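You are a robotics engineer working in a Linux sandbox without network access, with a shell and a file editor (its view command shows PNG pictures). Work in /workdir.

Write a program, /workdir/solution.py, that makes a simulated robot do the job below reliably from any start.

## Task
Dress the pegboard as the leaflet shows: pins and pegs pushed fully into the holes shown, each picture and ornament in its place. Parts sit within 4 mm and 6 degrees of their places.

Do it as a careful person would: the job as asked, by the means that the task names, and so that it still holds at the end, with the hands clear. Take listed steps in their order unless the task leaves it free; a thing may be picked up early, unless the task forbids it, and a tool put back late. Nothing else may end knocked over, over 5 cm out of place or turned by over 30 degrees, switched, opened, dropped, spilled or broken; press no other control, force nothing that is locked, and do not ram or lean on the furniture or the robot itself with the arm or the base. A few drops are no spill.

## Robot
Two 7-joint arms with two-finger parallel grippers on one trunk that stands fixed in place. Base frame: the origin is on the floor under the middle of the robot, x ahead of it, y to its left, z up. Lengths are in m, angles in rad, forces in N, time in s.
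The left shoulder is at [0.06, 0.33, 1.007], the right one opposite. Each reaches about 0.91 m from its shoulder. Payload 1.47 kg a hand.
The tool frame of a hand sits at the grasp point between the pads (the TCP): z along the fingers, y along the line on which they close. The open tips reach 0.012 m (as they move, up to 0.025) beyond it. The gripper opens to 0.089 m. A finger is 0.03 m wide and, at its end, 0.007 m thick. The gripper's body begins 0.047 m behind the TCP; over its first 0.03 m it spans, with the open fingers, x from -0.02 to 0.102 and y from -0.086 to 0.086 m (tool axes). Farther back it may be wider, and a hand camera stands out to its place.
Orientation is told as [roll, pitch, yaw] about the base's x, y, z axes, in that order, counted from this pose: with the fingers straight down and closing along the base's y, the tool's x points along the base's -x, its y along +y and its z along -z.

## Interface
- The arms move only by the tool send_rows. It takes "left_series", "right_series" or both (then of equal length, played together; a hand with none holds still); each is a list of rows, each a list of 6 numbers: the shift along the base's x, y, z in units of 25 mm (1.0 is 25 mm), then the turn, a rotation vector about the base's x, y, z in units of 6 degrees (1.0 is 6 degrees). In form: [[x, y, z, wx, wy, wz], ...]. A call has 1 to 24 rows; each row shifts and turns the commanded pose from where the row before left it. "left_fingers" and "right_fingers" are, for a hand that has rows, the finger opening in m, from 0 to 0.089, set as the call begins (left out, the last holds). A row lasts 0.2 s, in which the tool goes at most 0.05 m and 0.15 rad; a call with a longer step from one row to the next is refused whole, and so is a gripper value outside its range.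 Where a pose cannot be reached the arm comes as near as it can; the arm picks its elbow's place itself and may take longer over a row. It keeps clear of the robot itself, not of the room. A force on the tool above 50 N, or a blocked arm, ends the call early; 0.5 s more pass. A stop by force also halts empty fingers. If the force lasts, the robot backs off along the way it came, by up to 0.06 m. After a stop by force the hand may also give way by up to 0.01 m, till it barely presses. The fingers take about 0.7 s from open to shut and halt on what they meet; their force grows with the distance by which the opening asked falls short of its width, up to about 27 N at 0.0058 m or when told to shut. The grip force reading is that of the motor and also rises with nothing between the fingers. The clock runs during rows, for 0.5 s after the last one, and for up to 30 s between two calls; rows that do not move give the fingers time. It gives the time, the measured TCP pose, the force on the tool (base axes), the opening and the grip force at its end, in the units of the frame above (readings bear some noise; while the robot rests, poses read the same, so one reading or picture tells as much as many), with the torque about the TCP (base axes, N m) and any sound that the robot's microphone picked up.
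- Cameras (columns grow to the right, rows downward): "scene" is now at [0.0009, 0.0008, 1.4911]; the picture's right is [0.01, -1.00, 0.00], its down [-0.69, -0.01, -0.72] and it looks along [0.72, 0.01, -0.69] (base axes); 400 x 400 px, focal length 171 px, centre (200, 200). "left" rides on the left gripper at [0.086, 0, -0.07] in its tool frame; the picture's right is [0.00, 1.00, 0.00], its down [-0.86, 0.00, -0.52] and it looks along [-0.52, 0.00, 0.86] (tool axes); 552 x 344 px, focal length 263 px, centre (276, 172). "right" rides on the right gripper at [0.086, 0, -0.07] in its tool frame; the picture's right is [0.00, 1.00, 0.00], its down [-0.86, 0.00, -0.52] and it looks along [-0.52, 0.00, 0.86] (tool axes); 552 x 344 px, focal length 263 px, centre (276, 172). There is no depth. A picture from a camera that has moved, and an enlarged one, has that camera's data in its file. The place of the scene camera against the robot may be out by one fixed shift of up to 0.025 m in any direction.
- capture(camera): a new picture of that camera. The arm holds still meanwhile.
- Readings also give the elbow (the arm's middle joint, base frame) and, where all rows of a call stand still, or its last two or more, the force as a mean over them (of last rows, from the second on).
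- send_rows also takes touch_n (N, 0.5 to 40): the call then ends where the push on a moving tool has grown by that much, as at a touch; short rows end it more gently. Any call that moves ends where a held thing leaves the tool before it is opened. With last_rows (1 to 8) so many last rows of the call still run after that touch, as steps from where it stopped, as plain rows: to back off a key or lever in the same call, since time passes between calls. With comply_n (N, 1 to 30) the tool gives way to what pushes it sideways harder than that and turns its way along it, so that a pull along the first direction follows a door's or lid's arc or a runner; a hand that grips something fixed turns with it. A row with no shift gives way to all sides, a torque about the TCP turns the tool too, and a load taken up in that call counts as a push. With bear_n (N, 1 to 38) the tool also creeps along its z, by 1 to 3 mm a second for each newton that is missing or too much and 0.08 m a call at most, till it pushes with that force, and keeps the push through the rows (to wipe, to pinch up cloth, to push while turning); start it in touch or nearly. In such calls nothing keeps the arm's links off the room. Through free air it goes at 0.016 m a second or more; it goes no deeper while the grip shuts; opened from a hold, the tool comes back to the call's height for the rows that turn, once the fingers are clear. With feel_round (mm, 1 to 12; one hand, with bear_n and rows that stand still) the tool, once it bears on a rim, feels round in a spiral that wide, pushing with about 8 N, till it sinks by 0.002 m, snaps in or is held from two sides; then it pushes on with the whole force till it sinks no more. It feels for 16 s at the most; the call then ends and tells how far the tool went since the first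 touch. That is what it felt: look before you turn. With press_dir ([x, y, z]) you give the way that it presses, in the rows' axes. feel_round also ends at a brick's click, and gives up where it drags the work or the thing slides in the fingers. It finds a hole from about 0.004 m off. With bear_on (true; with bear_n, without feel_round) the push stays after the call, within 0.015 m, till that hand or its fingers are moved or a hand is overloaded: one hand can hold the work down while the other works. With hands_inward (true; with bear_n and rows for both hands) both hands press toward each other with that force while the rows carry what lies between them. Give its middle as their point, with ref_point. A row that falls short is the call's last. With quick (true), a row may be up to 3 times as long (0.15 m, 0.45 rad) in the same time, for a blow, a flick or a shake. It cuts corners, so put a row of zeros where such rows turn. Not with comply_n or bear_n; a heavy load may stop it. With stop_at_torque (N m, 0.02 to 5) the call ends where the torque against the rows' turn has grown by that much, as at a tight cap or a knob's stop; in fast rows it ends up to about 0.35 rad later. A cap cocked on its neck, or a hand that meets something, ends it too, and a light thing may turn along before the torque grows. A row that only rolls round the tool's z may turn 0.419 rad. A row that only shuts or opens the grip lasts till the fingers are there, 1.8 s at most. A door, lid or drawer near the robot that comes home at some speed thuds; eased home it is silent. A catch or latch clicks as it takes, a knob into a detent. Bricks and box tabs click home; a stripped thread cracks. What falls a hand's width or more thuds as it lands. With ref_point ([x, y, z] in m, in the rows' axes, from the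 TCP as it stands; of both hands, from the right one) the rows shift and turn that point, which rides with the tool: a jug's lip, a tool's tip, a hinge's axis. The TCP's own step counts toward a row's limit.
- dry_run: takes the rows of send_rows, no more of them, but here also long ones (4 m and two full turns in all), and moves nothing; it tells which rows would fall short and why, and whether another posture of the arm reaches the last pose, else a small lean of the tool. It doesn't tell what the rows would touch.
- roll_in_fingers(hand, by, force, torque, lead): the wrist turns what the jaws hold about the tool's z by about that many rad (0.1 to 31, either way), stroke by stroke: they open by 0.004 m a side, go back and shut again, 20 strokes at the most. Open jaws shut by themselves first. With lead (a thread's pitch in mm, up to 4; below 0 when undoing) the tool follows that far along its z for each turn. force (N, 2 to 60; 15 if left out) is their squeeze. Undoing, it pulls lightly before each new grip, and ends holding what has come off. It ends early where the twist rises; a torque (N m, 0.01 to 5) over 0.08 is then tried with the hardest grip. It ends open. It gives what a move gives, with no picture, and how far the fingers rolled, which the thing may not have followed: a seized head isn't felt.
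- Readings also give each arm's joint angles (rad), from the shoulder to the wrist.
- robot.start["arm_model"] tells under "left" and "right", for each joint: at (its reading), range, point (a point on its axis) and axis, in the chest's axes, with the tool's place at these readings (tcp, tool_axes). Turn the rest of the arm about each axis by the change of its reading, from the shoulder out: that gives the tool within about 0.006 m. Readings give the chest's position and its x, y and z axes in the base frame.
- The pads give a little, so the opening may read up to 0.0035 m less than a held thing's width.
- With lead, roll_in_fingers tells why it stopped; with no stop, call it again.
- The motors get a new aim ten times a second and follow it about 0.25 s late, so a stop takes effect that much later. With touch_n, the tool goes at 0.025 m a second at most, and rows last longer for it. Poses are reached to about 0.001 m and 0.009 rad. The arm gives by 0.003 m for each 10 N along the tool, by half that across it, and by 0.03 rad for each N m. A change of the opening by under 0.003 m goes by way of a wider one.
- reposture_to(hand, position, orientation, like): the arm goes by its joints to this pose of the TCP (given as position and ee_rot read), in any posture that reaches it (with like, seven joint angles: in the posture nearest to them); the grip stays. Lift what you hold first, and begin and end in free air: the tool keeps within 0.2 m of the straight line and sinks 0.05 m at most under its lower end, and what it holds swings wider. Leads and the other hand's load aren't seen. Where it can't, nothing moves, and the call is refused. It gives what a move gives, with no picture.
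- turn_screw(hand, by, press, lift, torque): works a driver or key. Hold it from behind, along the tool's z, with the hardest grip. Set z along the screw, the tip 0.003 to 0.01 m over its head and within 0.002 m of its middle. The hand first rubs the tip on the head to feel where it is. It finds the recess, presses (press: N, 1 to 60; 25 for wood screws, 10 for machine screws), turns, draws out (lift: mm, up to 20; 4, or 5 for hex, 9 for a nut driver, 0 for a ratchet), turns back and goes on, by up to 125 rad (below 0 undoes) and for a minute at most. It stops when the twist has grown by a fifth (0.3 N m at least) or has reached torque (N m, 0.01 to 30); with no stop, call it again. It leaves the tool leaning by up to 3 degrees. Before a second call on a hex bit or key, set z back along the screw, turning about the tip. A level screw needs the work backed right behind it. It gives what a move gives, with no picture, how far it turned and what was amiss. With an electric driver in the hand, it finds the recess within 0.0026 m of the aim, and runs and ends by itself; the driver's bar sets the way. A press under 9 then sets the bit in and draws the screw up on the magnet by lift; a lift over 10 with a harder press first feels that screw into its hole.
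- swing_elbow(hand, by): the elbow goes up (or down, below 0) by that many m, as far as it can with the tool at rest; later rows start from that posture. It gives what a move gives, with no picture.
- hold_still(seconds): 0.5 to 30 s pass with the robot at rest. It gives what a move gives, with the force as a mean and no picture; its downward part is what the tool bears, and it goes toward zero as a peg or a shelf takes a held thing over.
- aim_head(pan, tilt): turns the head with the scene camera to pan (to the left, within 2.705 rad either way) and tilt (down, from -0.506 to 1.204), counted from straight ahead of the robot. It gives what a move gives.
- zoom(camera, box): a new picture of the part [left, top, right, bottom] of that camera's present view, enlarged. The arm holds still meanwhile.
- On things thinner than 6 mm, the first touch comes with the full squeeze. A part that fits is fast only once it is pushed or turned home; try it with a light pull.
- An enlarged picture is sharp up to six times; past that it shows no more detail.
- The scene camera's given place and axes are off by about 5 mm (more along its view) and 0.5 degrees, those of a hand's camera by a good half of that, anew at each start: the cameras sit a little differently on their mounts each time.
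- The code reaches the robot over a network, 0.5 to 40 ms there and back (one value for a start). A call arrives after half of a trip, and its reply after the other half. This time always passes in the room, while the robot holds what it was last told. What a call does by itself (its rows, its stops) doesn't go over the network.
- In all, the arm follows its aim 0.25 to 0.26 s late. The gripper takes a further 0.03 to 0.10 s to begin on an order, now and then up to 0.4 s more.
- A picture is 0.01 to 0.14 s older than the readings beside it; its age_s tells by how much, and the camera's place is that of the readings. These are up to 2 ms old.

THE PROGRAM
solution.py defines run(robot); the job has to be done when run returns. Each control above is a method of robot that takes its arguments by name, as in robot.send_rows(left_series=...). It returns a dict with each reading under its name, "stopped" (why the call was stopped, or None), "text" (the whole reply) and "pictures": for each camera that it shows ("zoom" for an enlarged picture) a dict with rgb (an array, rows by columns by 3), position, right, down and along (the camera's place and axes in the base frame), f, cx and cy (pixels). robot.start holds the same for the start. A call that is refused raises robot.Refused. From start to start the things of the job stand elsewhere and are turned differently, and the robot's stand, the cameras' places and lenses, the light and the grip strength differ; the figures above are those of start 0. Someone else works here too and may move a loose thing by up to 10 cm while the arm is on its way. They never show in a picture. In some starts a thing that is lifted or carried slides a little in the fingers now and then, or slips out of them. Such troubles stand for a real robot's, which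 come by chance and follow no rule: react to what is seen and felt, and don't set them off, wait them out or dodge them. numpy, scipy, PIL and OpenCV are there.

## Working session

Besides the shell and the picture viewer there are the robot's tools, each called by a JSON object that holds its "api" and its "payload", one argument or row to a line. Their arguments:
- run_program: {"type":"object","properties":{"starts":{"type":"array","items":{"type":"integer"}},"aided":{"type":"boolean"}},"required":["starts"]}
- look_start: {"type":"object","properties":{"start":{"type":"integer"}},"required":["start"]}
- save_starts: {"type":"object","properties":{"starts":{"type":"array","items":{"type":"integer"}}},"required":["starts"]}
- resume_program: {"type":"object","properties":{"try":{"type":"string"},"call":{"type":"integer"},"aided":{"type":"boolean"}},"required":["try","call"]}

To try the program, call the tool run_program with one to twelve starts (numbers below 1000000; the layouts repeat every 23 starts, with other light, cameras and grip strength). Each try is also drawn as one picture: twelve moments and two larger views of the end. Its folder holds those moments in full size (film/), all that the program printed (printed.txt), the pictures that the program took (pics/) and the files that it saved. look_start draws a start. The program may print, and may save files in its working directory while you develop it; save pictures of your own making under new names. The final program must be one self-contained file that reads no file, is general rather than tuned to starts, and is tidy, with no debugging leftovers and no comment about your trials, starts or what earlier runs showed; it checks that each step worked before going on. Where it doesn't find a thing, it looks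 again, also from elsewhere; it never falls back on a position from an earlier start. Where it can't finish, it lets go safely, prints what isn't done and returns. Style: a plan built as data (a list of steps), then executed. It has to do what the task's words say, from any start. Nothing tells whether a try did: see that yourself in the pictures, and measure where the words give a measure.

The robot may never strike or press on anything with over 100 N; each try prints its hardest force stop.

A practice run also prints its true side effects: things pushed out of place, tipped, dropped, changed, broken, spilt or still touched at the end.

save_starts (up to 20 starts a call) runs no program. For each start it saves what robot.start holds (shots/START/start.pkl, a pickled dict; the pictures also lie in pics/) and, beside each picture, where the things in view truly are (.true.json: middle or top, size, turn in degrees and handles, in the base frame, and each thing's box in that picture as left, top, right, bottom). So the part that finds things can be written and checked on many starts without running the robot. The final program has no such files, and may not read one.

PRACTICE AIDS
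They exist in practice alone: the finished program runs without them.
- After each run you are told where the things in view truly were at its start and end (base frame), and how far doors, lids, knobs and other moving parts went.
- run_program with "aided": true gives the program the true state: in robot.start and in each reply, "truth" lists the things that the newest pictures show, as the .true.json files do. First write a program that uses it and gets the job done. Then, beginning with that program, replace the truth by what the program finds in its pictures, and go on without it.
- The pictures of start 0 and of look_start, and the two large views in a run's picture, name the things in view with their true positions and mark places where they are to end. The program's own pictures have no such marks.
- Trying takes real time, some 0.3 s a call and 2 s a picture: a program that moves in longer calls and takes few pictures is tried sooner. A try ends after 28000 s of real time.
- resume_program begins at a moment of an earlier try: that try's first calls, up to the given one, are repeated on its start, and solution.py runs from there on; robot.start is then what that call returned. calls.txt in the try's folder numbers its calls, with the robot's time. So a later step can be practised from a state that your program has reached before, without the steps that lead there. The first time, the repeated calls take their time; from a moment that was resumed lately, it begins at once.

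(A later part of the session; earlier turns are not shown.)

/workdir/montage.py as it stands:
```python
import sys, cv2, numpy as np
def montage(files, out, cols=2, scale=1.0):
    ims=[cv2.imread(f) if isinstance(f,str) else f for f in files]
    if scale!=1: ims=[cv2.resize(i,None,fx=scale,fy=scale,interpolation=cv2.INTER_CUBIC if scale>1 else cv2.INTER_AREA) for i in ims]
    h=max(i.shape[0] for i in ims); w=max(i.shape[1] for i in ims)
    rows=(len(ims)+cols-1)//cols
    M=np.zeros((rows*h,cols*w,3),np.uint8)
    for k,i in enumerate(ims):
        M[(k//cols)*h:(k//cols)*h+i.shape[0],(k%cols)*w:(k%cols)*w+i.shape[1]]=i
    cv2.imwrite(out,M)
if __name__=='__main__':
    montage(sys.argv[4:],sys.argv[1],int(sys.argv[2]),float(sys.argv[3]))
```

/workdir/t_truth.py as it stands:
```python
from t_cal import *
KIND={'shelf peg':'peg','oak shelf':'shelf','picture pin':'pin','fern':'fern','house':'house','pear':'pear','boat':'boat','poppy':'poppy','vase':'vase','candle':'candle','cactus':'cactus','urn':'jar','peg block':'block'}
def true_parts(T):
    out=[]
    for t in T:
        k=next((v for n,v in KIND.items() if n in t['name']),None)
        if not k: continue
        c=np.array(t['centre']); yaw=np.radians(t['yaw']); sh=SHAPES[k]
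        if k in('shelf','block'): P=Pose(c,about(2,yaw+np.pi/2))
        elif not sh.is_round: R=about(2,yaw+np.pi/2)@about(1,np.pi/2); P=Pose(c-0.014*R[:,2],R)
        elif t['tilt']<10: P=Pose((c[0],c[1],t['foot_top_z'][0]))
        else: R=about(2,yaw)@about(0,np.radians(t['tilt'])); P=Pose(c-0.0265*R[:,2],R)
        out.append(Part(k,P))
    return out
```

```bash
cd /workdir && cat src/e_plan.py && sed -n 1,252p src/b_shapes.py
```

```text
# ---------------------------------------------------------------------------------------------- planning the moves

# For each action, a part's offsets from its place (board axes): where it is looked at, and where feeling begins.
WAYS_IN = {
    "push in": [(-0.05, 0, 0), (-0.025, 0, 0)],
    "hang": [(-0.055, 0, 0.008), (-0.03, 0, 0.008)],
    "lay on": [(-0.03, 0, 0.025), (-0.002, 0, 0.011)],
    "stand": [(-0.02, 0, 0.03), (0, 0, 0.004)],
}
HOVER, LIFT = 0.06, 0.06
SAG = 0.05  # the angle by which the pegs' play in their holes lets a shelf tip forward
# Offsets by which a part is taken off the table: straight up, or first out from under something.
WAYS_UP = [[(0, 0, LIFT)], [(0, 0, 0.006), (-0.04, 0, 0.006), (-0.075, 0, 0.012), (-0.075, 0, LIFT)]]
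Reach = namedtuple("Reach", "arm grasp pose opening q cost way", defaults=[()])  # an arm at a part with this pose


def backed(tool, distance=HOVER):
    return tool @ Pose((0, 0, -distance))


def hand_gap(room, tools, opening):
    """By how much a hand keeps more than the least allowed distance from things."""
    gaps = room.clearance(tools, hand_balls(min(opening, WIDE_OPEN)))
    return min(gaps[:, :PAD_BALLS].min() - 0.0005, gaps[:, PAD_BALLS:].min() - 0.003)


def gap_between_hands(first, second):
    """The clearance of two hands that open and draw back from two grasps on one part."""
    clouds = []
    for grasp in (first, second):
        balls = np.vstack([hand_balls(grasp.width + play) for play in (0, 0.01)])
        clouds.append(np.vstack([np.c_[backed(grasp.pose, back)(balls[:, :3]), balls[:, 3]] for back in (0, 0.02)]))
    a, b = clouds
    return (np.linalg.norm(a[:, None, :3] - b[:, :3], axis=2) - a[:, None, 3] - b[:, 3]).min()


class Planner(Bench):
    """Chooses hands, grasps and postures."""

    def place_of(self, step):
        if step.action == "push in":
            return self.board @ Pose((HOLE_DEPTH, step.y, step.z), about(1, -np.pi / 2))
        if step.action == "hang":
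            return self.board @ Pose(np.array([-0.009, step.y, step.z - 0.008]) - SHAPES[step.kind].ring)
        height = SHELF_THICKNESS / 2 if step.action == "lay on" else SHELF_THICKNESS
        return self.board @ Pose((0.012, step.y, step.z), about(1, -SAG)) @ Pose((-0.04, 0, height))

    def reach(self, arm, grasp, poses, course, room):
        """The best way for an arm to have a grasp on a part at one of some poses and go `course(tool)`, or None."""
        options = []
        for pose in poses:
            tool = pose @ grasp.pose
            if np.linalg.norm(tool.p - arm.chain.shoulder) > 0.93 or hand_gap(room, course(tool), grasp.width) < 0:
                continue
            mishaps = sum(np.less(tool.gap(other), (0.015, 0.45)).all() for other in self.mishaps)
            stations = [backed(tool, back) for back in (0, 0.012, 0.03, HOVER)]
            gaps = {play: hand_gap(room, stations, grasp.width + 2 * play) for play in (0.0025, 0.005, 0.009)}
            play = max(gaps, key=lambda play: min(gaps[play], play - 0.001))
            if gaps[play] >= 0 and mishaps < 2 and len(costs := arm.postures(tool, room)[1]):
                risk = 250 * max(0.006 - min(gaps[play], play), 0) + mishaps
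                options.append((costs[0] + risk, risk, pose, grasp.width + 2 * play))
        for _, risk, pose, opening in sorted(options, key=lambda option: option[0])[:5]:
            if found := arm.posture_for(course(pose @ grasp.pose), room):
                return Reach(arm, grasp, pose, opening, found[0], found[1] + risk)
        return None

    def plan_pick(self, arm, part, grasp):
        room = self.room(without=part)
        at_rest = room.clearance([part.pose], part.shape.balls)[0]
        free = at_rest > -part.shape.balls[:, 3]
        for way in WAYS_UP:
            way = np.array(way) @ self.board.R.T
            passed = np.vstack([np.linspace(a, b, 5) for a, b in zip([0 * Z, *way], way)])
            gaps = room.clearance([part.pose.shifted(offset) for offset in passed], part.shape.balls).min(0)
            if (gaps > np.minimum(at_rest - 0.003, 0))[free].all():
                pick = self.reach(arm, grasp, [rolled(part.shape, part.pose) @ twin for twin in part.shape.twins],
                                  lambda tool: [backed(tool), tool, *map(tool.shifted, way)], room)
                if pick:
                    return pick._replace(way=way, cost=pick.cost + 0.5 * (len(way) > 1))
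        return None

    def plan_fit(self, arm, part, grasp, step):
        def course(tool):
            return [tool.shifted(self.board.R @ offset) for offset in WAYS_IN[step.action]] + [tool, backed(tool)]

        poses = [self.place_of(step) @ twin for twin in part.shape.twins if twin.R[2, 2] > 0 and grasp.cost < AWKWARD]
        return self.reach(arm, grasp, poses, course, self.room(without=part))

    def can_fit(self, step, part):
        """The first reach, by the ease of its grasp, that fits a part in a step's place; or None."""
        fits = (self.plan_fit(arm, part, grasp, step) for grasp in sorted(part.shape.grasps, key=lambda g: g.cost)
                for arm in self.arms)
        return next(filter(None, fits), None)

    def plan_press(self, arm, part):
        """A reach that has the shut fingertips on the head of a pin or peg, or None."""
        press = grasp((0, 0, part.shape.vertices[:, 2].max() / MM), -Z, X, 0, 0, 0)
        return self.reach(arm, press, [part.pose @ twin for twin in part.shape.twins[:16]],
                          lambda tool: [backed(tool), tool], self.room(without=part))

    def plan_put(self, arm, part, grasp, pose, tilt=0, rise=0):
        """A reach that lets go of a part at a resting pose, or tilted towards the fingers' tips and above it."""
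        poses = [pose @ twin @ Pose(R=turn(tilt * grasp.pose.R[:, 1])) for twin in part.shape.twins]
        level = pose(part.shape.vertices)[:, 2].min() + rise
        poses = [tilted.shifted((level - tilted(part.shape.vertices)[:, 2].min()) * Z) for tilted in poses]
        return self.reach(arm, grasp, poses, lambda tool: [tool.shifted(LIFT * Z), tool, backed(tool)],
                          self.room(without=part))

    def plan_direct(self, step, parts):
        """The cheapest (part, pick) after which the same hand can do the step, or None."""
        best = (np.inf, None)
        for grasp in sorted(SHAPES[step.kind].grasps, key=lambda grasp: grasp.cost):
            for arm in self.arms:
                if grasp.cost + 1 > best[0] or grasp.cost >= AWKWARD:
                    return best[1]
                picks = [(part, pick) for part in parts if (pick := self.plan_pick(arm, part, grasp))]
                if picks:
                    part, pick = min(picks, key=lambda pair: pair[1].cost)
                    fit = self.plan_fit(arm, part, grasp, step)
                    if fit and grasp.cost + pick.cost + fit.cost < best[0]:
                        best = grasp.cost + pick.cost + fit.cost, (part, pick)
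        return best[1]

    def picks(self, parts):
        """All (part, pick), the cheapest first."""
        found = [(part, pick) for part in parts for arm in self.arms for grasp in part.shape.grasps
                 if (pick := self.plan_pick(arm, part, grasp))]
        return sorted(found, key=lambda pair: pair[1].cost + pair[1].grasp.cost)

    def plan_handover(self, giver, part, held, step):
        """The giver's and the taker's reach at a meeting after which the taker can do the step, or None."""
        taker, room, options = giver.other, self.room(without=part), []
        for grasp in part.shape.grasps:
            turned = [grasp._replace(pose=twin @ grasp.pose) for twin in part.shape.twins]
            gaps = [(gap, other) for other in turned if (gap := gap_between_hands(held, other)) > 0.003]
            if gaps and (fit := self.plan_fit(taker, part, grasp, step)):
                options += [(grasp.cost + fit.cost + 100 * max(0.015 - gap, 0), other) for gap, other in gaps]
        place = self.table((-0.17, np.clip(-self.board.p[1], -0.4, 0.4), 0.15))
        turnings = [about(2, yaw) @ cube for cube in Rotation.create_group("O").as_matrix() for yaw in (-0.5, 0, 0.5)]
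        meetings = [Pose(place + rise * Z, R) @ Pose(-part.shape.middle) for R in turnings for rise in (0, 0.06)]
        gives = [give for pose in meetings
                 if (give := self.reach(giver, held, [pose], lambda tool: [tool, backed(tool)], room))]
        best = (np.inf, None)
        for cost, grasp in sorted(options, key=lambda option: option[0])[:6]:
            for give in gives:
                effort = cost + give.cost + 8 * (give.pose.p[2] - place[2]) + 1 - (give.pose.R @ part.pose.R.T)[2, 2]
                take = effort < best[0] and self.reach(taker, grasp, [give.pose], lambda tool: [backed(tool), tool], room)
                if take and effort + take.cost < best[0]:
                    if min(taker.link_clearance(take.q[None], Room(giver.solids(give.q))),
                           giver.link_clearance(give.q[None], Room(taker.solids(take.q)))) > 0.03:
                        best = effort + take.cost, (give._replace(opening=held.width + 0.01),
                                                    take._replace(opening=grasp.width + 0.01))
        return best[1]

    def plan_fetch(self, step, parts):
        """A (part, pick) after which one hand or both can do the step, or None."""
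        if not self.can_fit(step, parts[0]):
            return None
        if plan := self.plan_direct(step, parts):
            return plan
        tried = Counter()
        for part, pick in self.picks(parts):
            tried[pick.arm] += 1
            if tried[pick.arm] <= 3 and self.plan_handover(pick.arm, part, pick.grasp, step):
                return part, pick
        return None

    def prospect(self, step, moves):
        """With some parts at other poses: 2 if the step could be done, 1 if its part could be moved first, else 0."""
        real, parts = {part: part.pose for part in moves}, self.loose(step.kind)
        for part, pose in moves.items():
            part.pose = pose
        level = 2 if self.plan_fetch(step, parts) else int(bool(self.can_fit(step, parts[0]) and self.picks(parts)))
        for part, pose in real.items():
            part.pose = pose
        return level

    def free_spots(self, part, step, way):
        """Poses on the table with room round them, the handiest for a step first."""
        room = Room(fixtures(self.board)[1:] + [solid for other in self.parts if other is not part
                                                for solid in other.solids()])
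        yaws = [0] if way.turns == 1 else np.arange(4) * np.pi / 2 if part.shape.is_round else [0]
        poses = [self.table @ Pose((x, y, 0), about(2, yaw)) @ way.pose for x in (-0.24, -0.2, -0.16, -0.12)
                 for y in np.arange(-0.48, 0.49, 0.03) for yaw in yaws]
        gaps = room.clearance(poses, part.shape.balls).min(1)
        handy = self.place_of(next(own for own in [step, *PLAN] if own.kind == part.kind)).p[1] / 2
        ranked = sorted(((min(gap, 0.04) - 0.1 * abs(pose.p[1] - handy), pose) for gap, pose in zip(gaps, poses)
                         if gap > 0.008), key=lambda pair: -pair[0])
        return [pose for _, pose in ranked]

    def plan_put_aside(self, arm, part, grasp, step):
        """A reach that sets the held part down anywhere, if it can be as such parts usually stand; or None."""
        tilts = [0.12] if part.shape.is_round else [0.2, 0.4, 0.7, 1.0]
        manners = [(0, 0), (0, 0.005)] + [(side * tilt, 0.003) for tilt in tilts for side in (1, -1)]
        options = [(way, manner) for way in part.shape.rests for manner in manners] + [(part.shape.rests[-1], (0, 0.02))]
        spots = {way: self.free_spots(part, step, way)[:60:2] for way in part.shape.rests}
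        puts = (self.plan_put(arm, part, grasp, pose, *manner) for way, manner in options for pose in spots[way])
        return next(filter(None, puts), None)

    def plan_move(self, step, part, other_moves, prospect):
        """A (part, pick, put) that, together with other moves, betters a step's prospect; or None."""
        picks = [pick for _, pick in self.picks([part])[:8]]
        way = max(part.shape.rests, key=lambda way: way.pose.R[2] @ rolled(part.shape, part.pose).R[2])
        for pose in self.free_spots(part, step, way)[:24] if picks else []:
            puts = ((pick, self.plan_put(pick.arm, part, pick.grasp, pose)) for pick in picks)
            pick, put = next((pair for pair in puts if pair[1]), (None, None))
            if put and self.prospect(step, {**other_moves, part: pose}) > prospect:
                return part, pick, put
        return None

    def plan_shift(self, step, parts):
        """A move of one of a step's parts to where it can be used from, or None."""
        moves = (self.plan_move(step, part, {}, 1) for part in parts)
        return next(filter(None, moves), None) if self.can_fit(step, parts[0]) else None

    def plan_clearing(self, step, parts):
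        """A move of another loose part that is in a step's way, or None."""
        spots = [part.middle for part in parts] if self.can_fit(step, parts[0]) else [self.place_of(step).p]
        others = [other for other in self.loose() if other.shape.grasps and other not in parts]
        gone, prospect = {}, self.prospect(step, {})
        for other in sorted(others, key=lambda other: Room(other.solids()).distance(np.array(spots)).min())[:5]:
            gone[other] = other.pose.shifted(-Z)
            if self.prospect(step, gone) > prospect:
                return self.plan_move(step, other, gone, prospect)
        return None

    def plan_drag(self, step, parts):
        """A (part, reach, shift) that slides a lying part, by fingertips on top, to where it can be gripped."""
        parts = [part for part in parts if (part.has_toppled or not part.shape.is_round) and self.can_fit(step, part)]
        shifts = [self.board.R @ (x, y, 0) for x in (0, -0.03, -0.05, -0.07, -0.09, 0.03)
                  for y in (0, 0.03, -0.03, 0.06, -0.06)]
        prospect = self.prospect(step, {})
        for shift, part in itertools.product(sorted(shifts, key=np.linalg.norm)[1:], parts):
            room = self.room(without=part)
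            rim = part.pose(np.vstack([np.linspace(face, np.roll(face, 1, 0), 20) for face in part.shape.faces]))
            swept = rim.reshape(-1, 3) + 0.004 * Z + np.linspace(0, 1, 7)[:, None, None] * shift
            gaps = room.distance(swept).min(1)
            if (gaps[1:].min() < min(0.001, gaps[0] - 0.001) or self.board.inv(swept)[..., 0].min() < TABLE_FRONT
                    or self.prospect(step, {part: part.pose.shifted(shift)}) <= prospect):
                continue
            top = (part.middle if part.shape.is_round else part.pose.p) * (1, 1, 0)
            top[2] = part.pose(part.shape.vertices)[:, 2].max()
            spread = 0.07 if part.kind == "shelf" else 0.0
            for lean, arm, side in itertools.product((0.3, 0.55, 0.8), self.arms, (1, -1)):
                axes = self.board.R @ about(1, -lean) @ FINGERS_DOWN @ about(2, np.pi * (side > 0))
                tool = Pose(top - axes @ (-0.015 * side, 0, tip_depth(spread)), axes)
                press = Grasp(part.pose.inv @ tool, spread, 0)
                if reach := self.reach(arm, press, [part.pose], lambda tool: [backed(tool), tool, tool.shifted(shift)],
                                       room):
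                    return part, reach, shift + 0.009 * unit(shift)
        return None


# ---------------------------------------------------------------------------------------------- the parts
# Round parts have their axis along z and their foot at the origin. Pictures and shelves have the board's
# axes when they are in place. Measures in this section are in millimetres.

MM = 0.001
Grasp = namedtuple("Grasp", "pose width cost")  # the tool's pose in the part's frame
AWKWARD = 3  # grasps that cost this much serve only to move a part, not to fit it
Rest = namedtuple("Rest", "pose turns usual")  # a way to lie on the table, and how many yaws differ in looks
Spot = namedtuple("Spot", "point colour facing")  # facing is None inside a part of one colour


@dataclass
class Shape:
    bodies: list  # convex sets of vertices; their union has the part's silhouette
    faces: list  # flat outlines that show as edges, counter-clockwise from outside
    solids: list
    spots: list
    rests: list
    twins: list = field(default_factory=lambda: [Pose()])  # moves that leave the part as it was
    grasps: list = field(default_factory=list)
    is_round: bool = False
    look_alikes: tuple = (np.eye(3),)  # turns about the middle that only a close look tells apart

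    def __post_init__(self):
        self.vertices = np.vstack(self.bodies)
        self.middle = (self.vertices.min(0) + self.vertices.max(0)) / 2
        balls = []
        for pose, half, _ in self.solids:
            counts = np.ceil(half / max(half.min(), 0.008) - 0.01).astype(int)
            axes = [(2 * np.arange(n) + 1 - n) * h / n for n, h in zip(counts, half)]
            centres = pose(np.stack(np.meshgrid(*axes), -1).reshape(-1, 3))
            balls += [(*centre, 1.2 * (half / counts).max()) for centre in centres]
        self.balls = np.array(balls)
        self.flips = [Pose(self.middle, turning) @ Pose(-self.middle) for turning in self.look_alikes]


def circle(z, radius, count=24):
    angles = np.arange(count) * 2 * np.pi / count
    return np.c_[radius * np.cos(angles), radius * np.sin(angles), np.full(count, z)] * MM


def rectangle(half_x, half_y, z):
    return np.array([(half_x, half_y, z), (-half_x, half_y, z), (-half_x, -half_y, z), (half_x, -half_y, z)]) * MM


def box_faces(half_x, half_y, half_z):
    return [rectangle(*halves) @ (turning @ flip).T for flip in (np.eye(3), about(0, np.pi)) for halves, turning in (
        ((half_x, half_y, half_z), np.eye(3)), ((half_z, half_y, half_x), about(1, np.pi / 2)),
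        ((half_x, half_z, half_y), about(0, np.pi / 2)))]


def box(*half):
    return Pose(), np.array(half) * MM, False


def cylinder(bottom, top, radius):
    return Pose((0, 0, (bottom + top) / 2 * MM)), np.array([radius, radius, (top - bottom) / 2]) * MM, True


def spots(colour, points, facing=None):
    return [Spot(np.array(point, float) * MM, colour, facing) for point in points]


def ring_spots(colour, heights, radius):
    return spots(colour, np.vstack([circle(z, radius, 6) for z in heights]) / MM)


def rest(turning, height, turns, usual=False):
    return Rest(Pose((0, 0, height * MM), turning), turns, usual)


def grasp(point, approach, camera_side, width, depth, cost, aside=0):
    """The fingertips go `depth` beyond `point` along `approach`; the point is `aside` from the pads' middle."""
    axes = np.c_[camera_side, np.cross(approach, camera_side), approach]
    tcp = np.array(point) * MM + (depth * MM - tip_depth(width * MM)) * approach - aside * MM * camera_side
    return Grasp(Pose(tcp, axes), width * MM, cost)


def leaning_grasps(height, width, options):
    """Grasps of a round part at a height, for each (lean from its axis in degrees, depth, cost)."""
    return [grasp((0, 0, height), about(1, lean) @ -Z, about(1, lean) @ X, width, depth, cost)
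            for degrees, depth, cost in options for lean in np.radians(sorted({degrees, -degrees}))]


def corner_grasps(height, width, leans):
    """Grasps of a lying rod with a corner of the pads, for leans from its axis in degrees."""
    return [grasp((0, 0, height), about(1, lean) @ -Z, about(1, lean) @ X, width, 3.2, AWKWARD + 1,
                  -11 * np.sign(np.sin(2 * lean))) for degrees in leans for lean in np.radians([degrees, -degrees])]


def end_grasps(length, depth=3.2):
    """Grasps of a lying round part by its two ends."""
    return [grasp((0, 0, length / 2), X, side * Y, length, depth, AWKWARD + 0.5 * bool(aside), aside)
            for side in (1, -1) for aside in (0, 11, -11)]


def round_shape(runs, solids, spots, grasps, lying, twins=(Pose(),), usual=False):
    """A turned part from convex runs of (height, radius); `lying` is its (tilt, height) on its side."""
    return Shape([np.vstack([circle(*point) for point in run]) for run in runs],
                 [circle(*runs[0][0])[::-1], circle(*runs[-1][-1])], solids, spots,
                 [rest(np.eye(3), 0, 1, True), rest(about(1, np.radians(lying[0])), lying[1], 36, usual)],
                 [Pose(R=about(2, k * np.pi / 8)) @ twin for twin in twins for k in range(16)], grasps, True,
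                 (np.eye(3), about(0, np.pi)))


def pin_shape():
    grasps = leaning_grasps(45.5, 14, [(0, 14, 0), (15, 13, 0.1), (30, 10.5, 0.3), (45, 8.3, 0.6), (60, 7, 1),
                                       (78, 3.4, 2)])
    grasps += leaning_grasps(5, 12, [(90, 4.8, 1)])
    grasps += end_grasps(53) + corner_grasps(45, 14, (45, 65)) + corner_grasps(9, 12, (115, 135))
    return round_shape([[(0, 5), (1.2, 6), (22, 6)], [(22, 8), (24.5, 8), (27, 4)], [(27, 4), (37, 4)],
                        [(37, 4), (40, 7), (50, 7), (53, 5)]], [cylinder(0, 22, 6), cylinder(22, 53, 7.5)],
                       spots("brass", [(0, 0, z) for z in (3, 8, 13, 18, 23, 28, 33, 38, 43, 47, 51)])
                       + ring_spots("not brass", (10, 32), 13), grasps, (88, 7), usual=True)


def peg_shape():
    grasps = leaning_grasps(62, 12, [(0, 14, 0)])
    grasps += leaning_grasps(72, 12, [(0, 14, 0.3), (15, 13, 0.4), (30, 12, 0.5), (45, 11, 0.7), (60, 10, 1)])
    grasps += leaning_grasps(66, 12, [(85, 3.3, 2), (90, 4.6, 2)])
    grasps += end_grasps(84) + corner_grasps(66, 12, (45, 65))
    return round_shape([[(0, 5), (1.2, 6), (82.8, 6), (84, 5)]], [cylinder(0, 84, 6)],
                       spots("coal", [(0, 0, z) for z in range(22, 84, 6)]) + ring_spots("not coal", (50,), 13)
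                       + spots("not coal", [(0, 0, 90)]),
                       grasps, (90, 6), (Pose(), Pose((0, 0, 84 * MM), about(0, np.pi))), True)


def ornament_shape(runs, solids, spots, height, width, lying):
    options = [(55, 11, 0), (40, 11, 0.2), (70, 11, 0.3), (25, 11, 0.6), (60, 6, 0.8), (90, 8, 1), (0, 12, 1),
               (115, 6, AWKWARD), (135, 5, AWKWARD), (150, 5, AWKWARD)]
    length = max(z for run in runs for z, radius in run if radius > 0.5)
    return round_shape(runs, solids, spots, leaning_grasps(height, width, options) + end_grasps(length, 8), lying)


def picture_shape(width, height, frame, *painting):
    y, z = width / 2, height / 2
    ring = Pose((0, 0, (z + 13.3) * MM), about(1, np.pi / 2))
    wire = circle(0, 13.3, 20)
    section = np.vstack([AROUND, unit(CORNERS)]) * 1.4 * MM
    faces = box_faces(8, y, z)
    marks, shares = spots("brass", ring(wire[2::4]) / MM), (-0.85, -0.3, 0.3, 0.85)
    for side in (1, -1):
        marks += spots(frame, [(8 * side, way * (y - 3.5), share * z) for way in (1, -1) for share in shares], side * X)
        marks += spots(frame, [(8 * side, share * y, way * (z - 3.5)) for way in (1, -1) for share in (-0.35, 0.35)], side * X)
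        marks += spots(frame, [(x, side * y, share * z) for x in (-4, 4) for share in shares], side * Y)
        marks += spots(frame, [(x, share * y, side * z) for x in (-4, 4) for share in (-0.8, 0.8)], side * Z)
        marks += spots("card", [(8, side * (y - 12), share * (z - 12)) for share in (-1, -0.3, 0.3, 1)], X)
    for colour, points in painting:
        marks += spots(colour, [(-6, side * across, up) for across, up in points for side in (1, -1)], -X)
    grasps = [grasp((0, 0, up), about(1, lean) @ X, about(1, lean) @ Z * side, width,
                    (5.5 - 15 * abs(np.sin(lean))) / np.cos(lean), cost + 3 * abs(lean) + (side < 0))
              for up, cost in ((z - 20, 0), (z - 12, 0.2), (0, 0.3)) for lean in (0, 0.15, -0.15, 0.3, 0.45)
              for side in (1, -1)]
    grasps += [grasp((0, 0, up), X, side * Z, width, 1, 1.5 + (side < 0)) for up in (z - 20, 0) for side in (1, -1)]
    grasps += [grasp((0, 0, up), about(1, lean) @ -X, about(1, lean) @ Z * side, width, depth, AWKWARD + abs(lean))
               for up in (max(4 - z, -26), z - 12) for lean, depth in ((0, 5.5), (0.4, 0), (-0.4, 0)) for side in (1, -1)]
    grasps += [grasp(point, way, side * np.cross(way, X), 16, 12, AWKWARD + 1) for side in (1, -1)
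               for point, way in (((0, -y, 8 - z), Y), ((0, y, 8 - z), -Y), ((0, 0, -z), Z))]
    rests = [rest(about(1, np.pi / 2), 8, 72, True), rest(about(1, -np.pi / 2), 8, 72), rest(np.eye(3), z, 36),
             rest(about(0, np.pi / 2), y, 36)]
    shape = Shape([np.vstack(faces)] + [ring(np.vstack([a + section, b + section]))
                                        for a, b in zip(wire, np.roll(wire, 1, 0))],
                  faces + [rectangle(z - 7, y - 7, 8) @ about(1, side * np.pi / 2).T for side in (1, -1)],
                  [box(8, y, z), (ring, np.array([14.7, 14.7, 1.5]) * MM, True)], marks, rests, grasps=grasps,
                  look_alikes=(np.eye(3), about(2, np.pi)))
    shape.ring = ring.p
    return shape


def shelf_shape():
    grasps = [grasp((0, along, 0), side * Z, camera * Y, 56, 6, 0.1) for along in (52, -52) for side in (1, -1)
              for camera in (1, -1)]
    grasps += [grasp((-28, along, 0), X, camera * Y, 18, 24, abs(along) / 50) for along in (0, 20, -20, 38, -38)
               for camera in (1, -1)]
    faces = box_faces(28, 90, 9)
    grooves = [rectangle(28, 7.5, 9) @ about(0, np.pi).T + (0, y * MM, 0) for y in (65, -65)]
    grooves += [rectangle(3, 7.5, 28) @ about(1, side * np.pi / 2).T + (0, y * MM, -6 * MM) for y in (65, -65)
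                for side in (1, -1)]
    inside = [(x, y, 0) for x in (-22, 0, 22) for y in (-84, -50, -17, 17, 50, 84)]
    around = [(x, y, 0) for x in (-40, 40) for y in (-70, 0, 70)] + [(0, 102, 0), (0, -102, 0)]
    return Shape([np.vstack(faces)], faces + grooves, [box(28, 90, 9)], spots("oak", inside) + spots("not oak", around),
                 [rest(np.eye(3), 9, 72, True), rest(about(1, np.pi), 9, 72), rest(about(1, np.pi / 2), 28, 72)],
                 [Pose(), Pose(R=about(2, np.pi))], grasps, look_alikes=(np.eye(3), about(1, np.pi)))


def block_shape():
    faces = box_faces(40, 115, 14)
    inside = [(x, y, 12) for x in (-35, 0, 35) for y in (-109, -72, -24, 24, 72, 109)]
    around = [(x, y, 12) for x in (-50, 50) for y in (-90, 0, 90)] + [(0, 123, 12), (0, -123, 12)]
    return Shape([np.vstack(faces)], faces, [box(40, 115, 14)], spots("beech", inside) + spots("not beech", around),
                 [rest(np.eye(3), 14, 72, True)])


SHAPES = {
    "block": block_shape(),
    "shelf": shelf_shape(),
    "boat": picture_shape(58, 76, "red", ("sky", [(16, 12), (16, 3), (6, 27)]), ("blue", [(5, -26), (16, -22)])),
    "house": picture_shape(58, 76, "gold", ("pale", [(15, 25), (5, 26), (18, 15)]), ("lawn", [(6, -26), (16, -25)])),
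    "poppy": picture_shape(58, 76, "green", ("cream", [(17, 26), (18, -8), (17, -26)]), ("scarlet", [(8, 5), (7, 15)])),
    "fern": picture_shape(58, 76, "black", ("cream", [(16, 26), (17, 14), (18, 2), (17, -26), (6, -27)])),
    "pear": picture_shape(50, 50, "white", ("slate", [(13, 12), (14, 3)]), ("yellow", [(3, -2), (4, -8)])),
    "vase": ornament_shape([[(0, 12.2), (8, 17.4), (21, 19), (38, 13.8), (50, 8)], [(50, 8), (60, 9.4)]],
                           [cylinder(0, 38, 19), cylinder(38, 60, 12)],
                           ring_spots("blue", (10, 22), 13) + ring_spots("blue", (48,), 5), 22, 38, (100, 17)),
    "candle": ornament_shape([[(0, 17.8), (46, 17.8)], [(48.5, 0.5), (53.5, 0.5)], [(46, 17.8), (48.5, 16.5)]],
                             [cylinder(0, 54, 18)], ring_spots("wax", (6, 24, 43), 13)
                             + ring_spots("not wax", (4, 24, 44), 32), 30, 35.5, (90, 17.8)),
    "cactus": ornament_shape([[(0, 14), (26, 17.7)], [(26, 19.5), (32, 19.5)],
                              [(32, 12), (41, 15.3), (51, 14.5), (58, 7.5), (60, 1)]],
                             [cylinder(0, 32, 19.5), cylinder(32, 60, 15)],
                             ring_spots("clay", (8, 18), 13) + ring_spots("leaf", (47,), 8), 27, 39, (80, 18.5)),
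    "jar": ornament_shape([[(0, 17.5), (3.5, 20), (33, 20), (39, 16)], [(39, 17.3), (43, 17.3), (45.5, 4)],
                           [(45.5, 4), (49, 5.6), (52, 3.2)]], [cylinder(0, 52, 20.2)],
                          ring_spots("ochre", (6, 22, 38), 14), 26, 40.2, (90, 20)),
    "peg": peg_shape(),
    "pin": pin_shape(),
}
SOCKETS = {"peg": [np.array([22, y, -2]) * MM for y in (-72, -24, 24, 72)],
           "pin": [np.array([-22, y, -2]) * MM for y in (-96, -48, 0, 48, 96)]}
STOCK = Counter(["block"] + [step.kind for step in PLAN])


@dataclass(eq=False)
class Part:
    kind: str
    pose: Pose
    step: Step = None  # set once the part is in its place

    @property
    def shape(self):
        return SHAPES[self.kind]

    @property
    def middle(self):
        return self.pose(self.shape.middle)

    @property
    def has_toppled(self):
        return self.shape.is_round and self.pose.R[2, 2] < 0.9

    def miss(self, pose):
        """The farthest that any point of the part is from where it would be at another pose."""
        return np.linalg.norm(pose(self.shape.vertices) - self.pose(self.shape.vertices), axis=1).max()

    def is_at(self, pose):
        """Whether the part would look much the same at another pose."""
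        return any(self.miss(pose @ twin) < 0.006 for twin in self.shape.twins)

    def solids(self):
        return [(self.pose @ pose, half, is_round) for pose, half, is_round in self.shape.solids]
```

```bash
cd /workdir && export OMP_NUM_THREADS=1 && python t_log.py 031_start21 3 0.9 1520 1521 1582 1583 1596 1597 1598 1599 1607 1608; sed -n 1588,1608p runs/031_start21/calls.txt | cut -c1-260; grep -a "sound\|stop " runs/031_start21/notes.txt | cut -c1-150 | head -30
```

```text
1588 2922.3 s send_rows
1589 2923.8 s send_rows
1590 2925.5 s send_rows
1591 2929.9 s reposture_to
1592 2932.2 s reposture_to
1593 2935.9 s reposture_to
1594 2937.2 s reposture_to
1595 2943.5 s reposture_to
1596 2943.5 s zoom
1597 2943.5 s zoom
1598 2944.1 s zoom
1599 2944.1 s zoom
1600 2954.1 s send_rows
1601 2956.4 s send_rows
1602 2958.1 s send_rows
1603 2960.2 s send_rows
1604 2962.9 s reposture_to
1605 2966.4 s reposture_to
1606 2967.4 s hold_still
1607 2967.4 s zoom
1608 2967.5 s zoom
[511 773s]   sound heard: thud, thud
[673 1126s]   sound heard: thud, thud
[753 1272s]   sound heard: thud
[916 1611s]   sound heard: thud
[1139 1996s]   stop send_rows stopped in row 8 (left hand): the held thing left the tool; the commanded pose is now the measured one [0.5635, -0.0034,
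[1415 2628s]   stop send_rows stopped in row 8 (right hand): the held thing left the tool; the commanded pose is now the measured one [0.2603, 0.5301,
[2095 4158s]   sound heard: thud
[2297 4717s]   sound heard: thud
```

View /workdir/v/a.png

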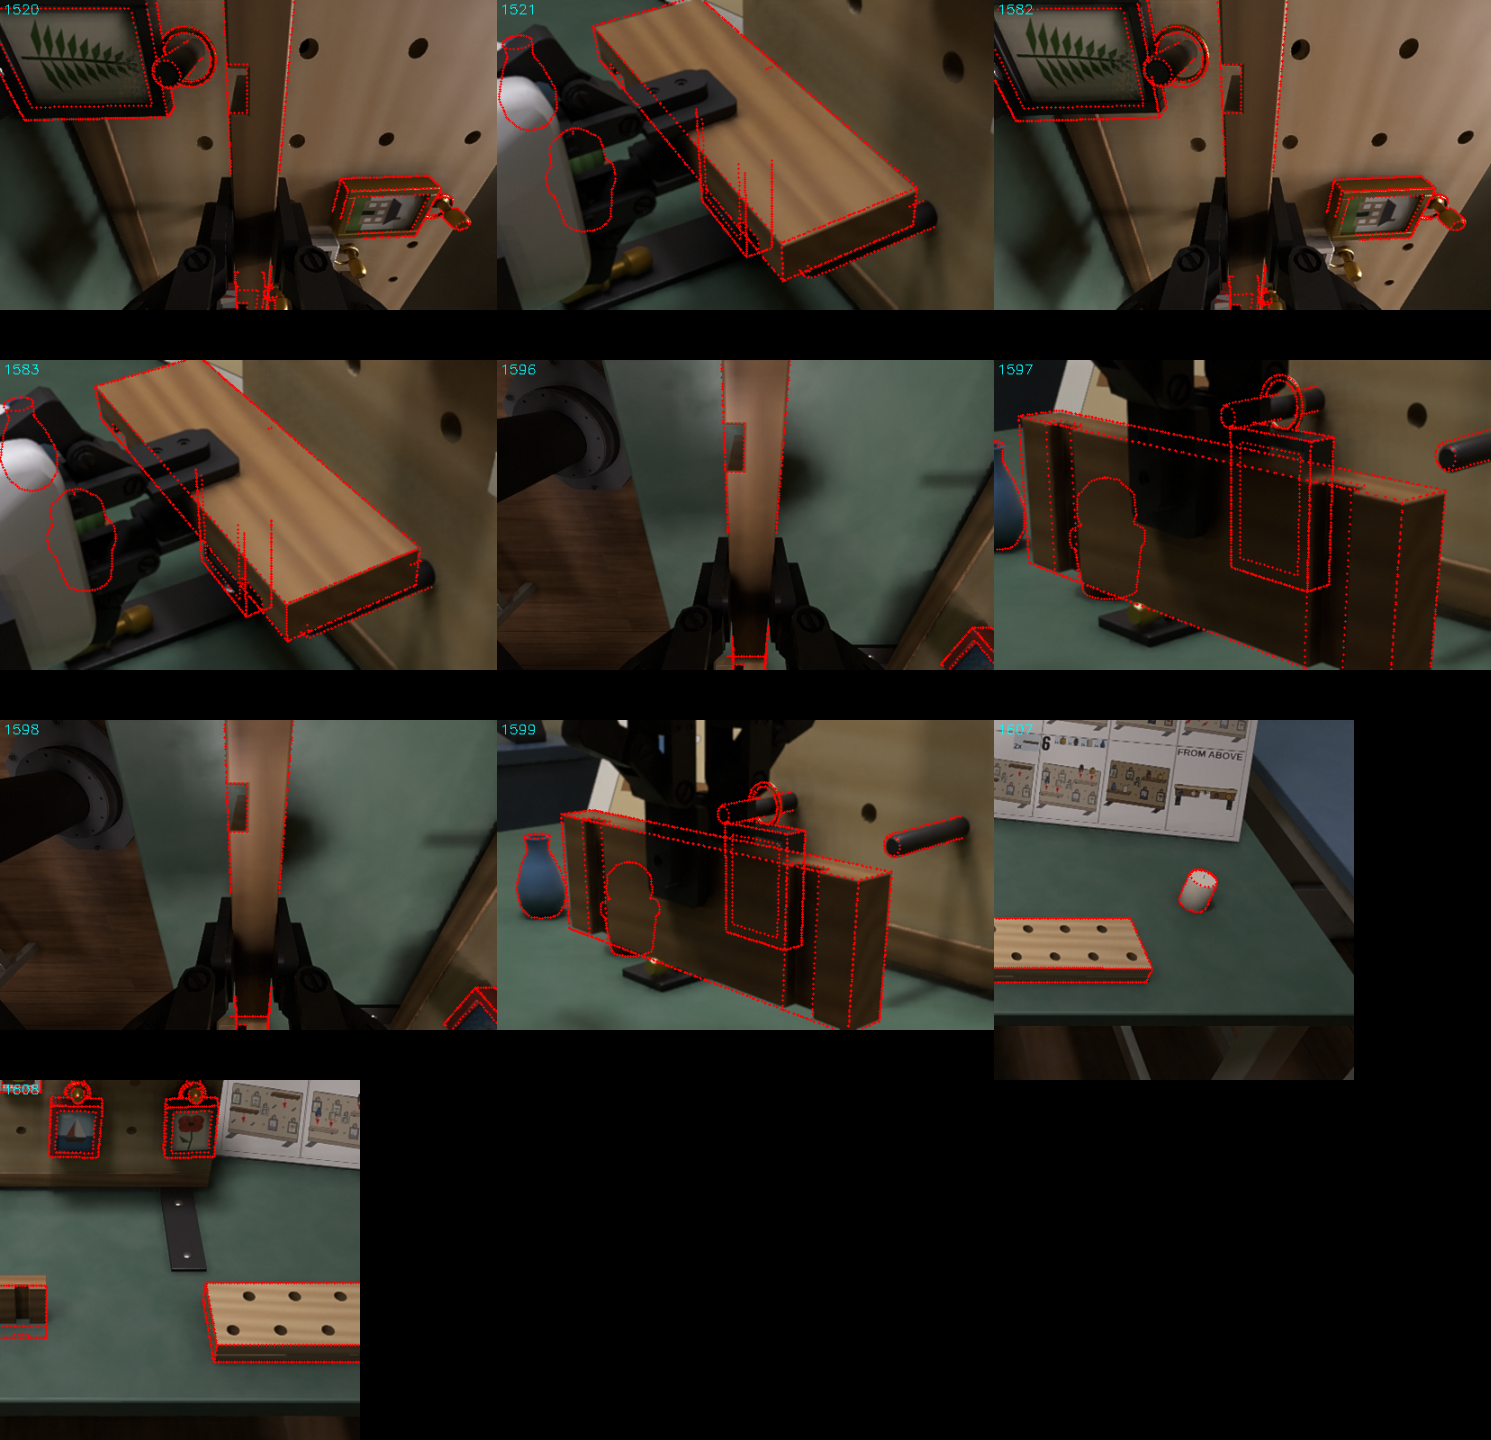

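```bash
cd /workdir && export OMP_NUM_THREADS=1 && ./show.sh 031_start21 1608 2320 130 | grep -v "grip\|held\|lowered\|placed\|threaded\| fit " | head -70; cat src/e_eyes.py
```

```text
[1653 3082s] SEEK shelf 0.0 z [-0.4 0 0.9] no truth
[1663 3130s] SEEK shelf 0.0 z [-0.4 -0 0.9] no truth
[1673 3177s] SEEK shelf 0.22 z [-0 -0.1 1.] no truth
[1702 3274s] SEEK fern 0.42 z [-0 0 1.] no truth
[1702 3274s] SURVEY missing {'shelf': 1}
[1702 3274s] PLAN cactus -0.085 -0.07 | left cost 0.0+0.5 open 57 z[0.8 -0.3 -0.6] x[0.5 -0.2 0.8]
[1708 3289s] pick cactus [0.7 -0.3 0.] share 0.58 no truth
[1734 3321s] PLAN jar -0.175 -0.07 | left cost 0.0+0.4 open 58 z[0 0.8 -0.6] x[0 0.6 0.8]
[1742 3332s] pick jar [0.3 -0.2 0.] share 0.84 no truth
[1769 3364s] REVIEW
[1810 3395s] AGAIN pin
[1820 3415s] SETBACK the pin is not in its place
[1873 3542s] SEEK shelf 0.0 z [-0.4 0 0.9] no truth
[1883 3582s] SEEK shelf 0.0 z [0.4 -0 -0.9] no truth
[1918 3682s] SEEK fern 0.42 z [-0 0 1.] no truth
[1926 3702s] SEEK pin 0.57 z [1 0.1 -0.] no truth
[1926 3702s] SURVEY missing {'shelf': 1}
[1926 3702s] AGAIN cactus
[1983 3852s] SEEK shelf 0.0 z [-0.4 -0 0.9] no truth
[1993 3899s] SEEK shelf 0.0 z [-0.4 0 0.9] no truth
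[2003 3947s] SEEK shelf 0.0 z [-0.4 -0 0.9] no truth
[2038 4048s] SEEK fern 0.41 z [-0 -0 1.] no truth
[2038 4048s] SURVEY missing {'shelf': 1}
[2038 4048s] PLAN pin 0.195 0.0 | left cost 1.0+1.5 open 30 z[-0 -0 -1.] x[-1 -0.1 0.]
[2043 4073s] pick pin [0.8 -0.4 0.] share 0.87 no truth
[2050 4084s] meet pin 0.195 0.0 | left cost 1.0+0.7 open 21 z[-0 -0 -1.] x[0.9 0.5 -0.] | right cost 0.3+0.4 open 24 z[1 0 -0.2] x
[2080 4132s] entered off [-14.7 0.1 0.3] F [0.3 1.2 -1.] w 13.5
[2081 4133s] pushed off [-0.7 1.3 -0.2] F [0.1 0.9 -0.5] w 13.5
[2087 4137s] DRAG fern 0.195 0.0 | left cost 0.0+1.4 open 10 z[0.7 -0 -0.7] x[-0.7 0 -0.7]
[2092 4153s] pick fern [1.5 -0.4 0.] share 0.8 no truth
[2095 4158s] sound heard: thud
[2095 4161s] dragged off F [0.4 -0.6 0.1] w 0.1
[2129 4213s] SEEK block 0.91 z [0 -0 1.] no truth
[2162 4316s] SEEK shelf 0.0 z [-0.4 -0 0.9] no truth
[2172 4363s] SEEK shelf 0.0 z [-0.4 0 0.9] no truth
[2182 4403s] SEEK shelf 0.0 z [0.4 0 -0.9] no truth
[2192 4428s] SEEK fern 0.52 z [-1 -0 0.] no truth
[2192 4428s] SURVEY missing {'shelf': 1}
[2192 4428s] SHIFT fern 0.195 0.0 | left cost 3.4+0.4 open 76 z[0.4 0 -0.9] x[0.9 0 0.4]
[2199 4450s] pick fern [-0.2 -0.1 0.] share 0.77 no truth
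[2269 4602s] SEEK shelf 0.26 z [0.1 -0 1.] no truth
[2279 4650s] SEEK shelf 0.0 z [-0.4 0 0.9] no truth
[2289 4698s] SEEK shelf 0.28 z [-0 0 1.] no truth
[2289 4698s] SURVEY missing {}
[2289 4698s] PLAN fern 0.195 0.0 | right cost 3.4+0.5 open 76 z[0.4 -0 -0.9] x[-0.9 0 -0.4]
[2295 4715s] pick fern [0.2 -0.1 0.] share 0.37 no truth
[2297 4717s] sound heard: thud
[2298 4719s] pick fern [0 0 0.] share 0.5 no truth
[2310 4738s] meet fern 0.195 0.0 | right cost 3.4+0.4 open 68 z[0 0.9 -0.4] x[0 0.4 0.9] | left cost 0.8+0.9 open 68 z[0 -1 0.1] x
# ---------------------------------------------------------------------------------------------- what the robot knows

FAINT, CREDIBLE, SURE = 0.1, 0.24, 0.35  # how well a part must show in a survey


class Bench:
    """The robot, the board and the parts, and the looks that keep track of them."""

    def __init__(self, robot):
        self.robot, self.reply = robot, robot.start
        self.arms = [Arm(self, side) for side in HANDS]
        self.mounts = {arm.side: arm.pose.inv @ stated_pose(robot.start["pictures"][arm.side]) for arm in self.arms}
        self.mounts["scene"] = Pose()
        self.wide_views = {camera: View(camera, picture, stated_pose(picture), {camera: Pose()})
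                           for camera, picture in robot.start["pictures"].items()}
        self.board, self.parts, self.table_known = None, [], False
        self.mistakes = []  # parts that were not found where they were thought to be
        self.mishaps = []  # tool poses at which a grip has failed

    def call(self, name, **arguments):
        """Use a control and keep its readings; a part that has left the fingers is a setback."""
        try:
            self.reply = getattr(self.robot, name)(**arguments)
        except self.robot.Refused as refusal:
            raise NoWay(f"the robot refuses: {refusal}") from None
        for arm in self.arms:
            if arm.load:
                arm.load.pose = arm.pose @ arm.grip
                if arm.opening < arm.grasp.width - 0.006 or "left the tool" in (self.reply["stopped"] or ""):
                    lost, arm.load = arm.load, None
                    self.parts.remove(lost)
                    raise Setback(f"the {lost.kind} slipped out of the fingers")
        return self.reply

    @property
    def table(self):
        return self.board @ Pose((0, 0, -TABLE_BELOW_TOP_ROW))

    def loose(self, kind=None):
        return [part for part in self.parts if not part.step and kind in (None, part.kind)]

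    def room(self, arm=None, without=None):
        """What an arm must keep clear of; with no arm, just the things."""
        if self.board is None:
            unknown = [(Pose((1, 0, 0.5)), np.array([0.55, 2, 0.38]), False),
                       (Pose((1, 0, 0.5)), np.array([0.3, 2, 0.62]), False)]
            return Room(unknown + arm.other.solids())
        solids = fixtures(self.board) + leaflets(self.table, self.parts)
        solids += [solid for part in self.parts if part is not without and not (arm and part is arm.load)
                   for solid in part.solids()]
        if not self.table_known:
            solids.append((self.table, np.array([0.31, 1.5, 0.1]), False))
        return Room(solids + (arm.other.solids() if arm else []))

    # -- pictures

    def picture(self, camera, points=None):
        """A picture of a camera's whole view, or enlarged to show some points."""
        arm = next((arm for arm in self.arms if arm.side == camera), None)
        if points is None:
            picture = self.robot.capture(camera=camera)["pictures"][camera]
        else:
            wide = self.wide_views[camera]
            pixels = wide.project(points, arm.pose @ self.mounts[camera] if arm else wide.pose)
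            low, high = pixels.min(0), pixels.max(0)
            half = wide.size / 2 * np.clip(((high - low) / wide.size).max(), 1 / 6, 1)
            centre = np.clip((low + high) / 2, half, wide.size - half)
            picture = self.robot.zoom(camera=camera, box=[*map(float, centre - half), *map(float, centre + half)])
            picture = picture["pictures"]["zoom"]
        if arm:
            return View(camera, picture, arm.pose, self.mounts, arm.opening)
        return View(camera, picture, stated_pose(picture), self.mounts)

    def close_ups(self, part, margin):
        """Enlarged pictures of a part from both hands."""
        points = (part.pose(part.shape.vertices[::5])[:, None] + margin * AROUND).reshape(-1, 3)
        return [self.picture(side, points) for side in HANDS]

    def screens(self, part):
        """What may hide a part from a camera."""
        solids = [solid for other in self.parts if other is not part for solid in other.solids()]
        return Room(fixtures(self.board) + solids + [solid for arm in self.arms
                                                     for solid in finger_solids(arm.pose, arm.opening)])

    def watch(self, arm, point, rises=(0.13, 0.22)):
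        """Bring a free hand to look at a point from its own side, and across the plane in which a held part slides."""
        other, eyes = Room(arm.other.solids()), list(itertools.product((-0.15, -0.24), (0.27, 0.37), rises))
        eyes = list(np.array(eyes + [(-0.15, 0.12, 0.28), (-0.15, 0.3, 0.02)]) * (1, arm.outward, 1))
        if arm.other.load:
            eyes.sort(key=lambda eye: -min(abs(unit(eye) @ arm.other.pose.R[:, 1]), 0.45))
        for eye, up in itertools.product(eyes, (Z, -X, X)):
            tool = looking(point + eye, point - 0.03 * up, up)
            if other.clearance([tool], arm.balls()).min() > 0.06 and (arm.pose.gap(tool)[0] < 0.003 or arm.go(tool)):
                return

    def view_from(self, arm, eye, target, up):
        """A hand camera's picture from a place in the board's frame, or None if it can't get there."""
        if not arm.go(looking(self.board(eye), self.board(target), up)):
            return None
        self.call("hold_still", seconds=0.5)
        return self.picture(arm.side)

    # -- the first looks

    def find_board(self):
        """Find the board and calibrate all three cameras on its holes, if need be from other places."""
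        for breadth, tilt, rise in ((0.33, 0.65, 0), (0.5, 0.6, 0.03), (0.5, 0.7, -0.03)):
            sightings = [sighting for sighting in self.sight_board(breadth, tilt, rise) if len(sighting[1]) >= 4]
            if len(sightings) >= 6:
                self.board, mounts, misfit = calibrate(sightings, self.board, self.mounts)
                if misfit < 1.5:
                    return self.mounts.update(mounts)
            self.board = None
        raise Setback("the board's holes do not show clearly")

    def sight_board(self, breadth, tilt, rise):
        """Search a breadth of the room with the head, then look at the holes with the head and both hands."""
        for arm in self.arms:
            arm.park()
        self.call("aim_head", pan=0.0, tilt=tilt)
        self.call("hold_still", seconds=0.5)
        self.wide_views["scene"] = self.picture("scene")
        low, high = 0.07 - breadth, 0.07 + breadth
        view = self.picture("scene", np.array([[0.8, low - 0.15, 0.8], [0.8, high + 0.15, 1.1]]))
        self.board, _ = search_board(view, [(0.72, 0.95), (low, high), (1.0, 1.1), (-0.08, 0.08)], 0.004)
        sightings = [self.sight_holes(self.picture("scene", self.board([[0, -0.24, -0.25], [0, 0.24, 0.04]])), 0.024)[1]]
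        play = 0.04
        for arm in self.arms:
            side = np.array([1, arm.outward, 1])
            for eye, target, up in [((-0.32, 0.08, -0.06), (0, 0.02, -0.08), -Z), ((-0.22, 0.2, -0.06), (0, 0, -0.1), Y),
                                    ((-0.22, 0.04, 0.03), (0, 0.08, -0.07), Z), ((-0.17, 0.1, -0.05), (0, 0.1, -0.1), -Y)]:
                if view := self.view_from(arm, eye * side + rise * Z, target * side, up * side):
                    seen, sighting = self.sight_holes(view, play)
                    sightings.append(sighting)
                    if play > 0.02:
                        self.board, play = seen, 0.014
            arm.park()
        return sightings

    def sight_holes(self, view, play):
        yaw = turn_of(self.board.R)[2]
        seen, _ = search_board(view, [(c - play, c + play) for c in self.board.p] + [(yaw - 0.04, yaw + 0.04)], 0.002)
        return seen, (view, *measure_holes(view, seen, 0.005))

    # -- keeping track of the loose parts

    def hand_views(self, eye, target, up):
        """Pictures of the table from places along it; `eye` and `target` have no y."""
        views = []
        for arm in self.arms:
            arm.other.park()
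            arm.fingers(WIDE_OPEN)
            for y in arm.outward * np.array([0.14, 0.42]):
                views.append(self.view_from(arm, eye + y * Y, target + y * Y, up))
        self.arms[-1].park()
        return [view for view in views if view]

    def survey(self):
        """Find all loose parts anew: first those that show plainly, then the others by closer looks."""
        self.table_known, earlier = False, self.loose()
        for arm in self.arms:
            arm.park()
        self.call("hold_still", seconds=0.5)
        views = [self.picture("scene", self.table([(x, y + dy, z) for x, z in ((-0.33, 0), (TABLE_REAR, 0.04))
                                                   for dy in (-0.17, 0.17)])) for y in (-0.48, -0.16, 0.16, 0.48)]
        views += self.hand_views((-0.1, 0, 0.07), (-0.185, 0, -TABLE_BELOW_TOP_ROW), X)
        survey = Survey(views, self.board, [part for part in self.parts if part.step])
        for kind in missing(survey.known):
            before = [part for part in earlier if part.kind == kind]
            credit, part = survey.find(kind, [old.pose for old in before])
            same = [part.pose @ flip for flip in part.shape.flips for old in before if old.is_at(part.pose @ flip)]
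            if credit > CREDIBLE and same:
                survey.add(Part(kind, same[0]))
            elif credit > SURE and not earlier and not part.has_toppled:
                survey.add(part)
            elif credit > FAINT:
                survey.ruled_out.append((kind, part.middle))
        self.parts = survey.known
        for kind in missing(self.parts):
            self.seek(kind, views)
        self.table_known = True

    def hints(self, kind, views):
        """Guesses at a missing part; all but the first come with the help of views from the front."""
        tried = []
        for stacked, rear in ((False, False), (False, True), (True, False)):
            if rear:
                views = views + self.hand_views((-0.36, 0, -0.06), (-0.1, 0, -TABLE_BELOW_TOP_ROW), Z)
            survey = Survey(views, self.board, self.parts, tried, rear, stacked)
            for _ in range(3 if stacked else 2):
                credit, part = survey.find(kind)
                if credit < (FAINT if stacked else SURE if rear else 2 * FAINT):
                    break
                survey.ruled_out.append((kind, part.middle))
                yield part
            tried = survey.ruled_out

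    def seek(self, kind, views):
        """Look from four sides at each place that hints at a missing part, until it shows for sure."""
        best = (CREDIBLE, None)
        for hint in self.hints(kind, views):
            close = []
            for rises in ((0.26, 0.2), (0.15, 0.2)):
                for arm in self.arms:
                    self.watch(arm, hint.middle, rises)
                close += [self.picture(side, hint.middle + 0.075 * AROUND) for side in HANDS]
            credit, pose = Survey(close, self.board, self.parts, stacked=True).search(hint.shape, hint.pose)
            credit *= 0.7 ** sum(part.kind == kind and part.is_at(pose) for part in self.mistakes)
            self.note("seek", Part(kind, pose), credit)
            best = max(best, (credit, pose), key=lambda pair: pair[0])
            if best[0] > SURE:
                break
        if best[1]:
            self.parts.append(Part(kind, best[1]))


def missing(parts):
    """The kinds of the parts that belong to the set but are not among these."""
    counts = STOCK - Counter(part.kind for part in parts)
    return [kind for kind in SHAPES for _ in range(counts[kind])]
```

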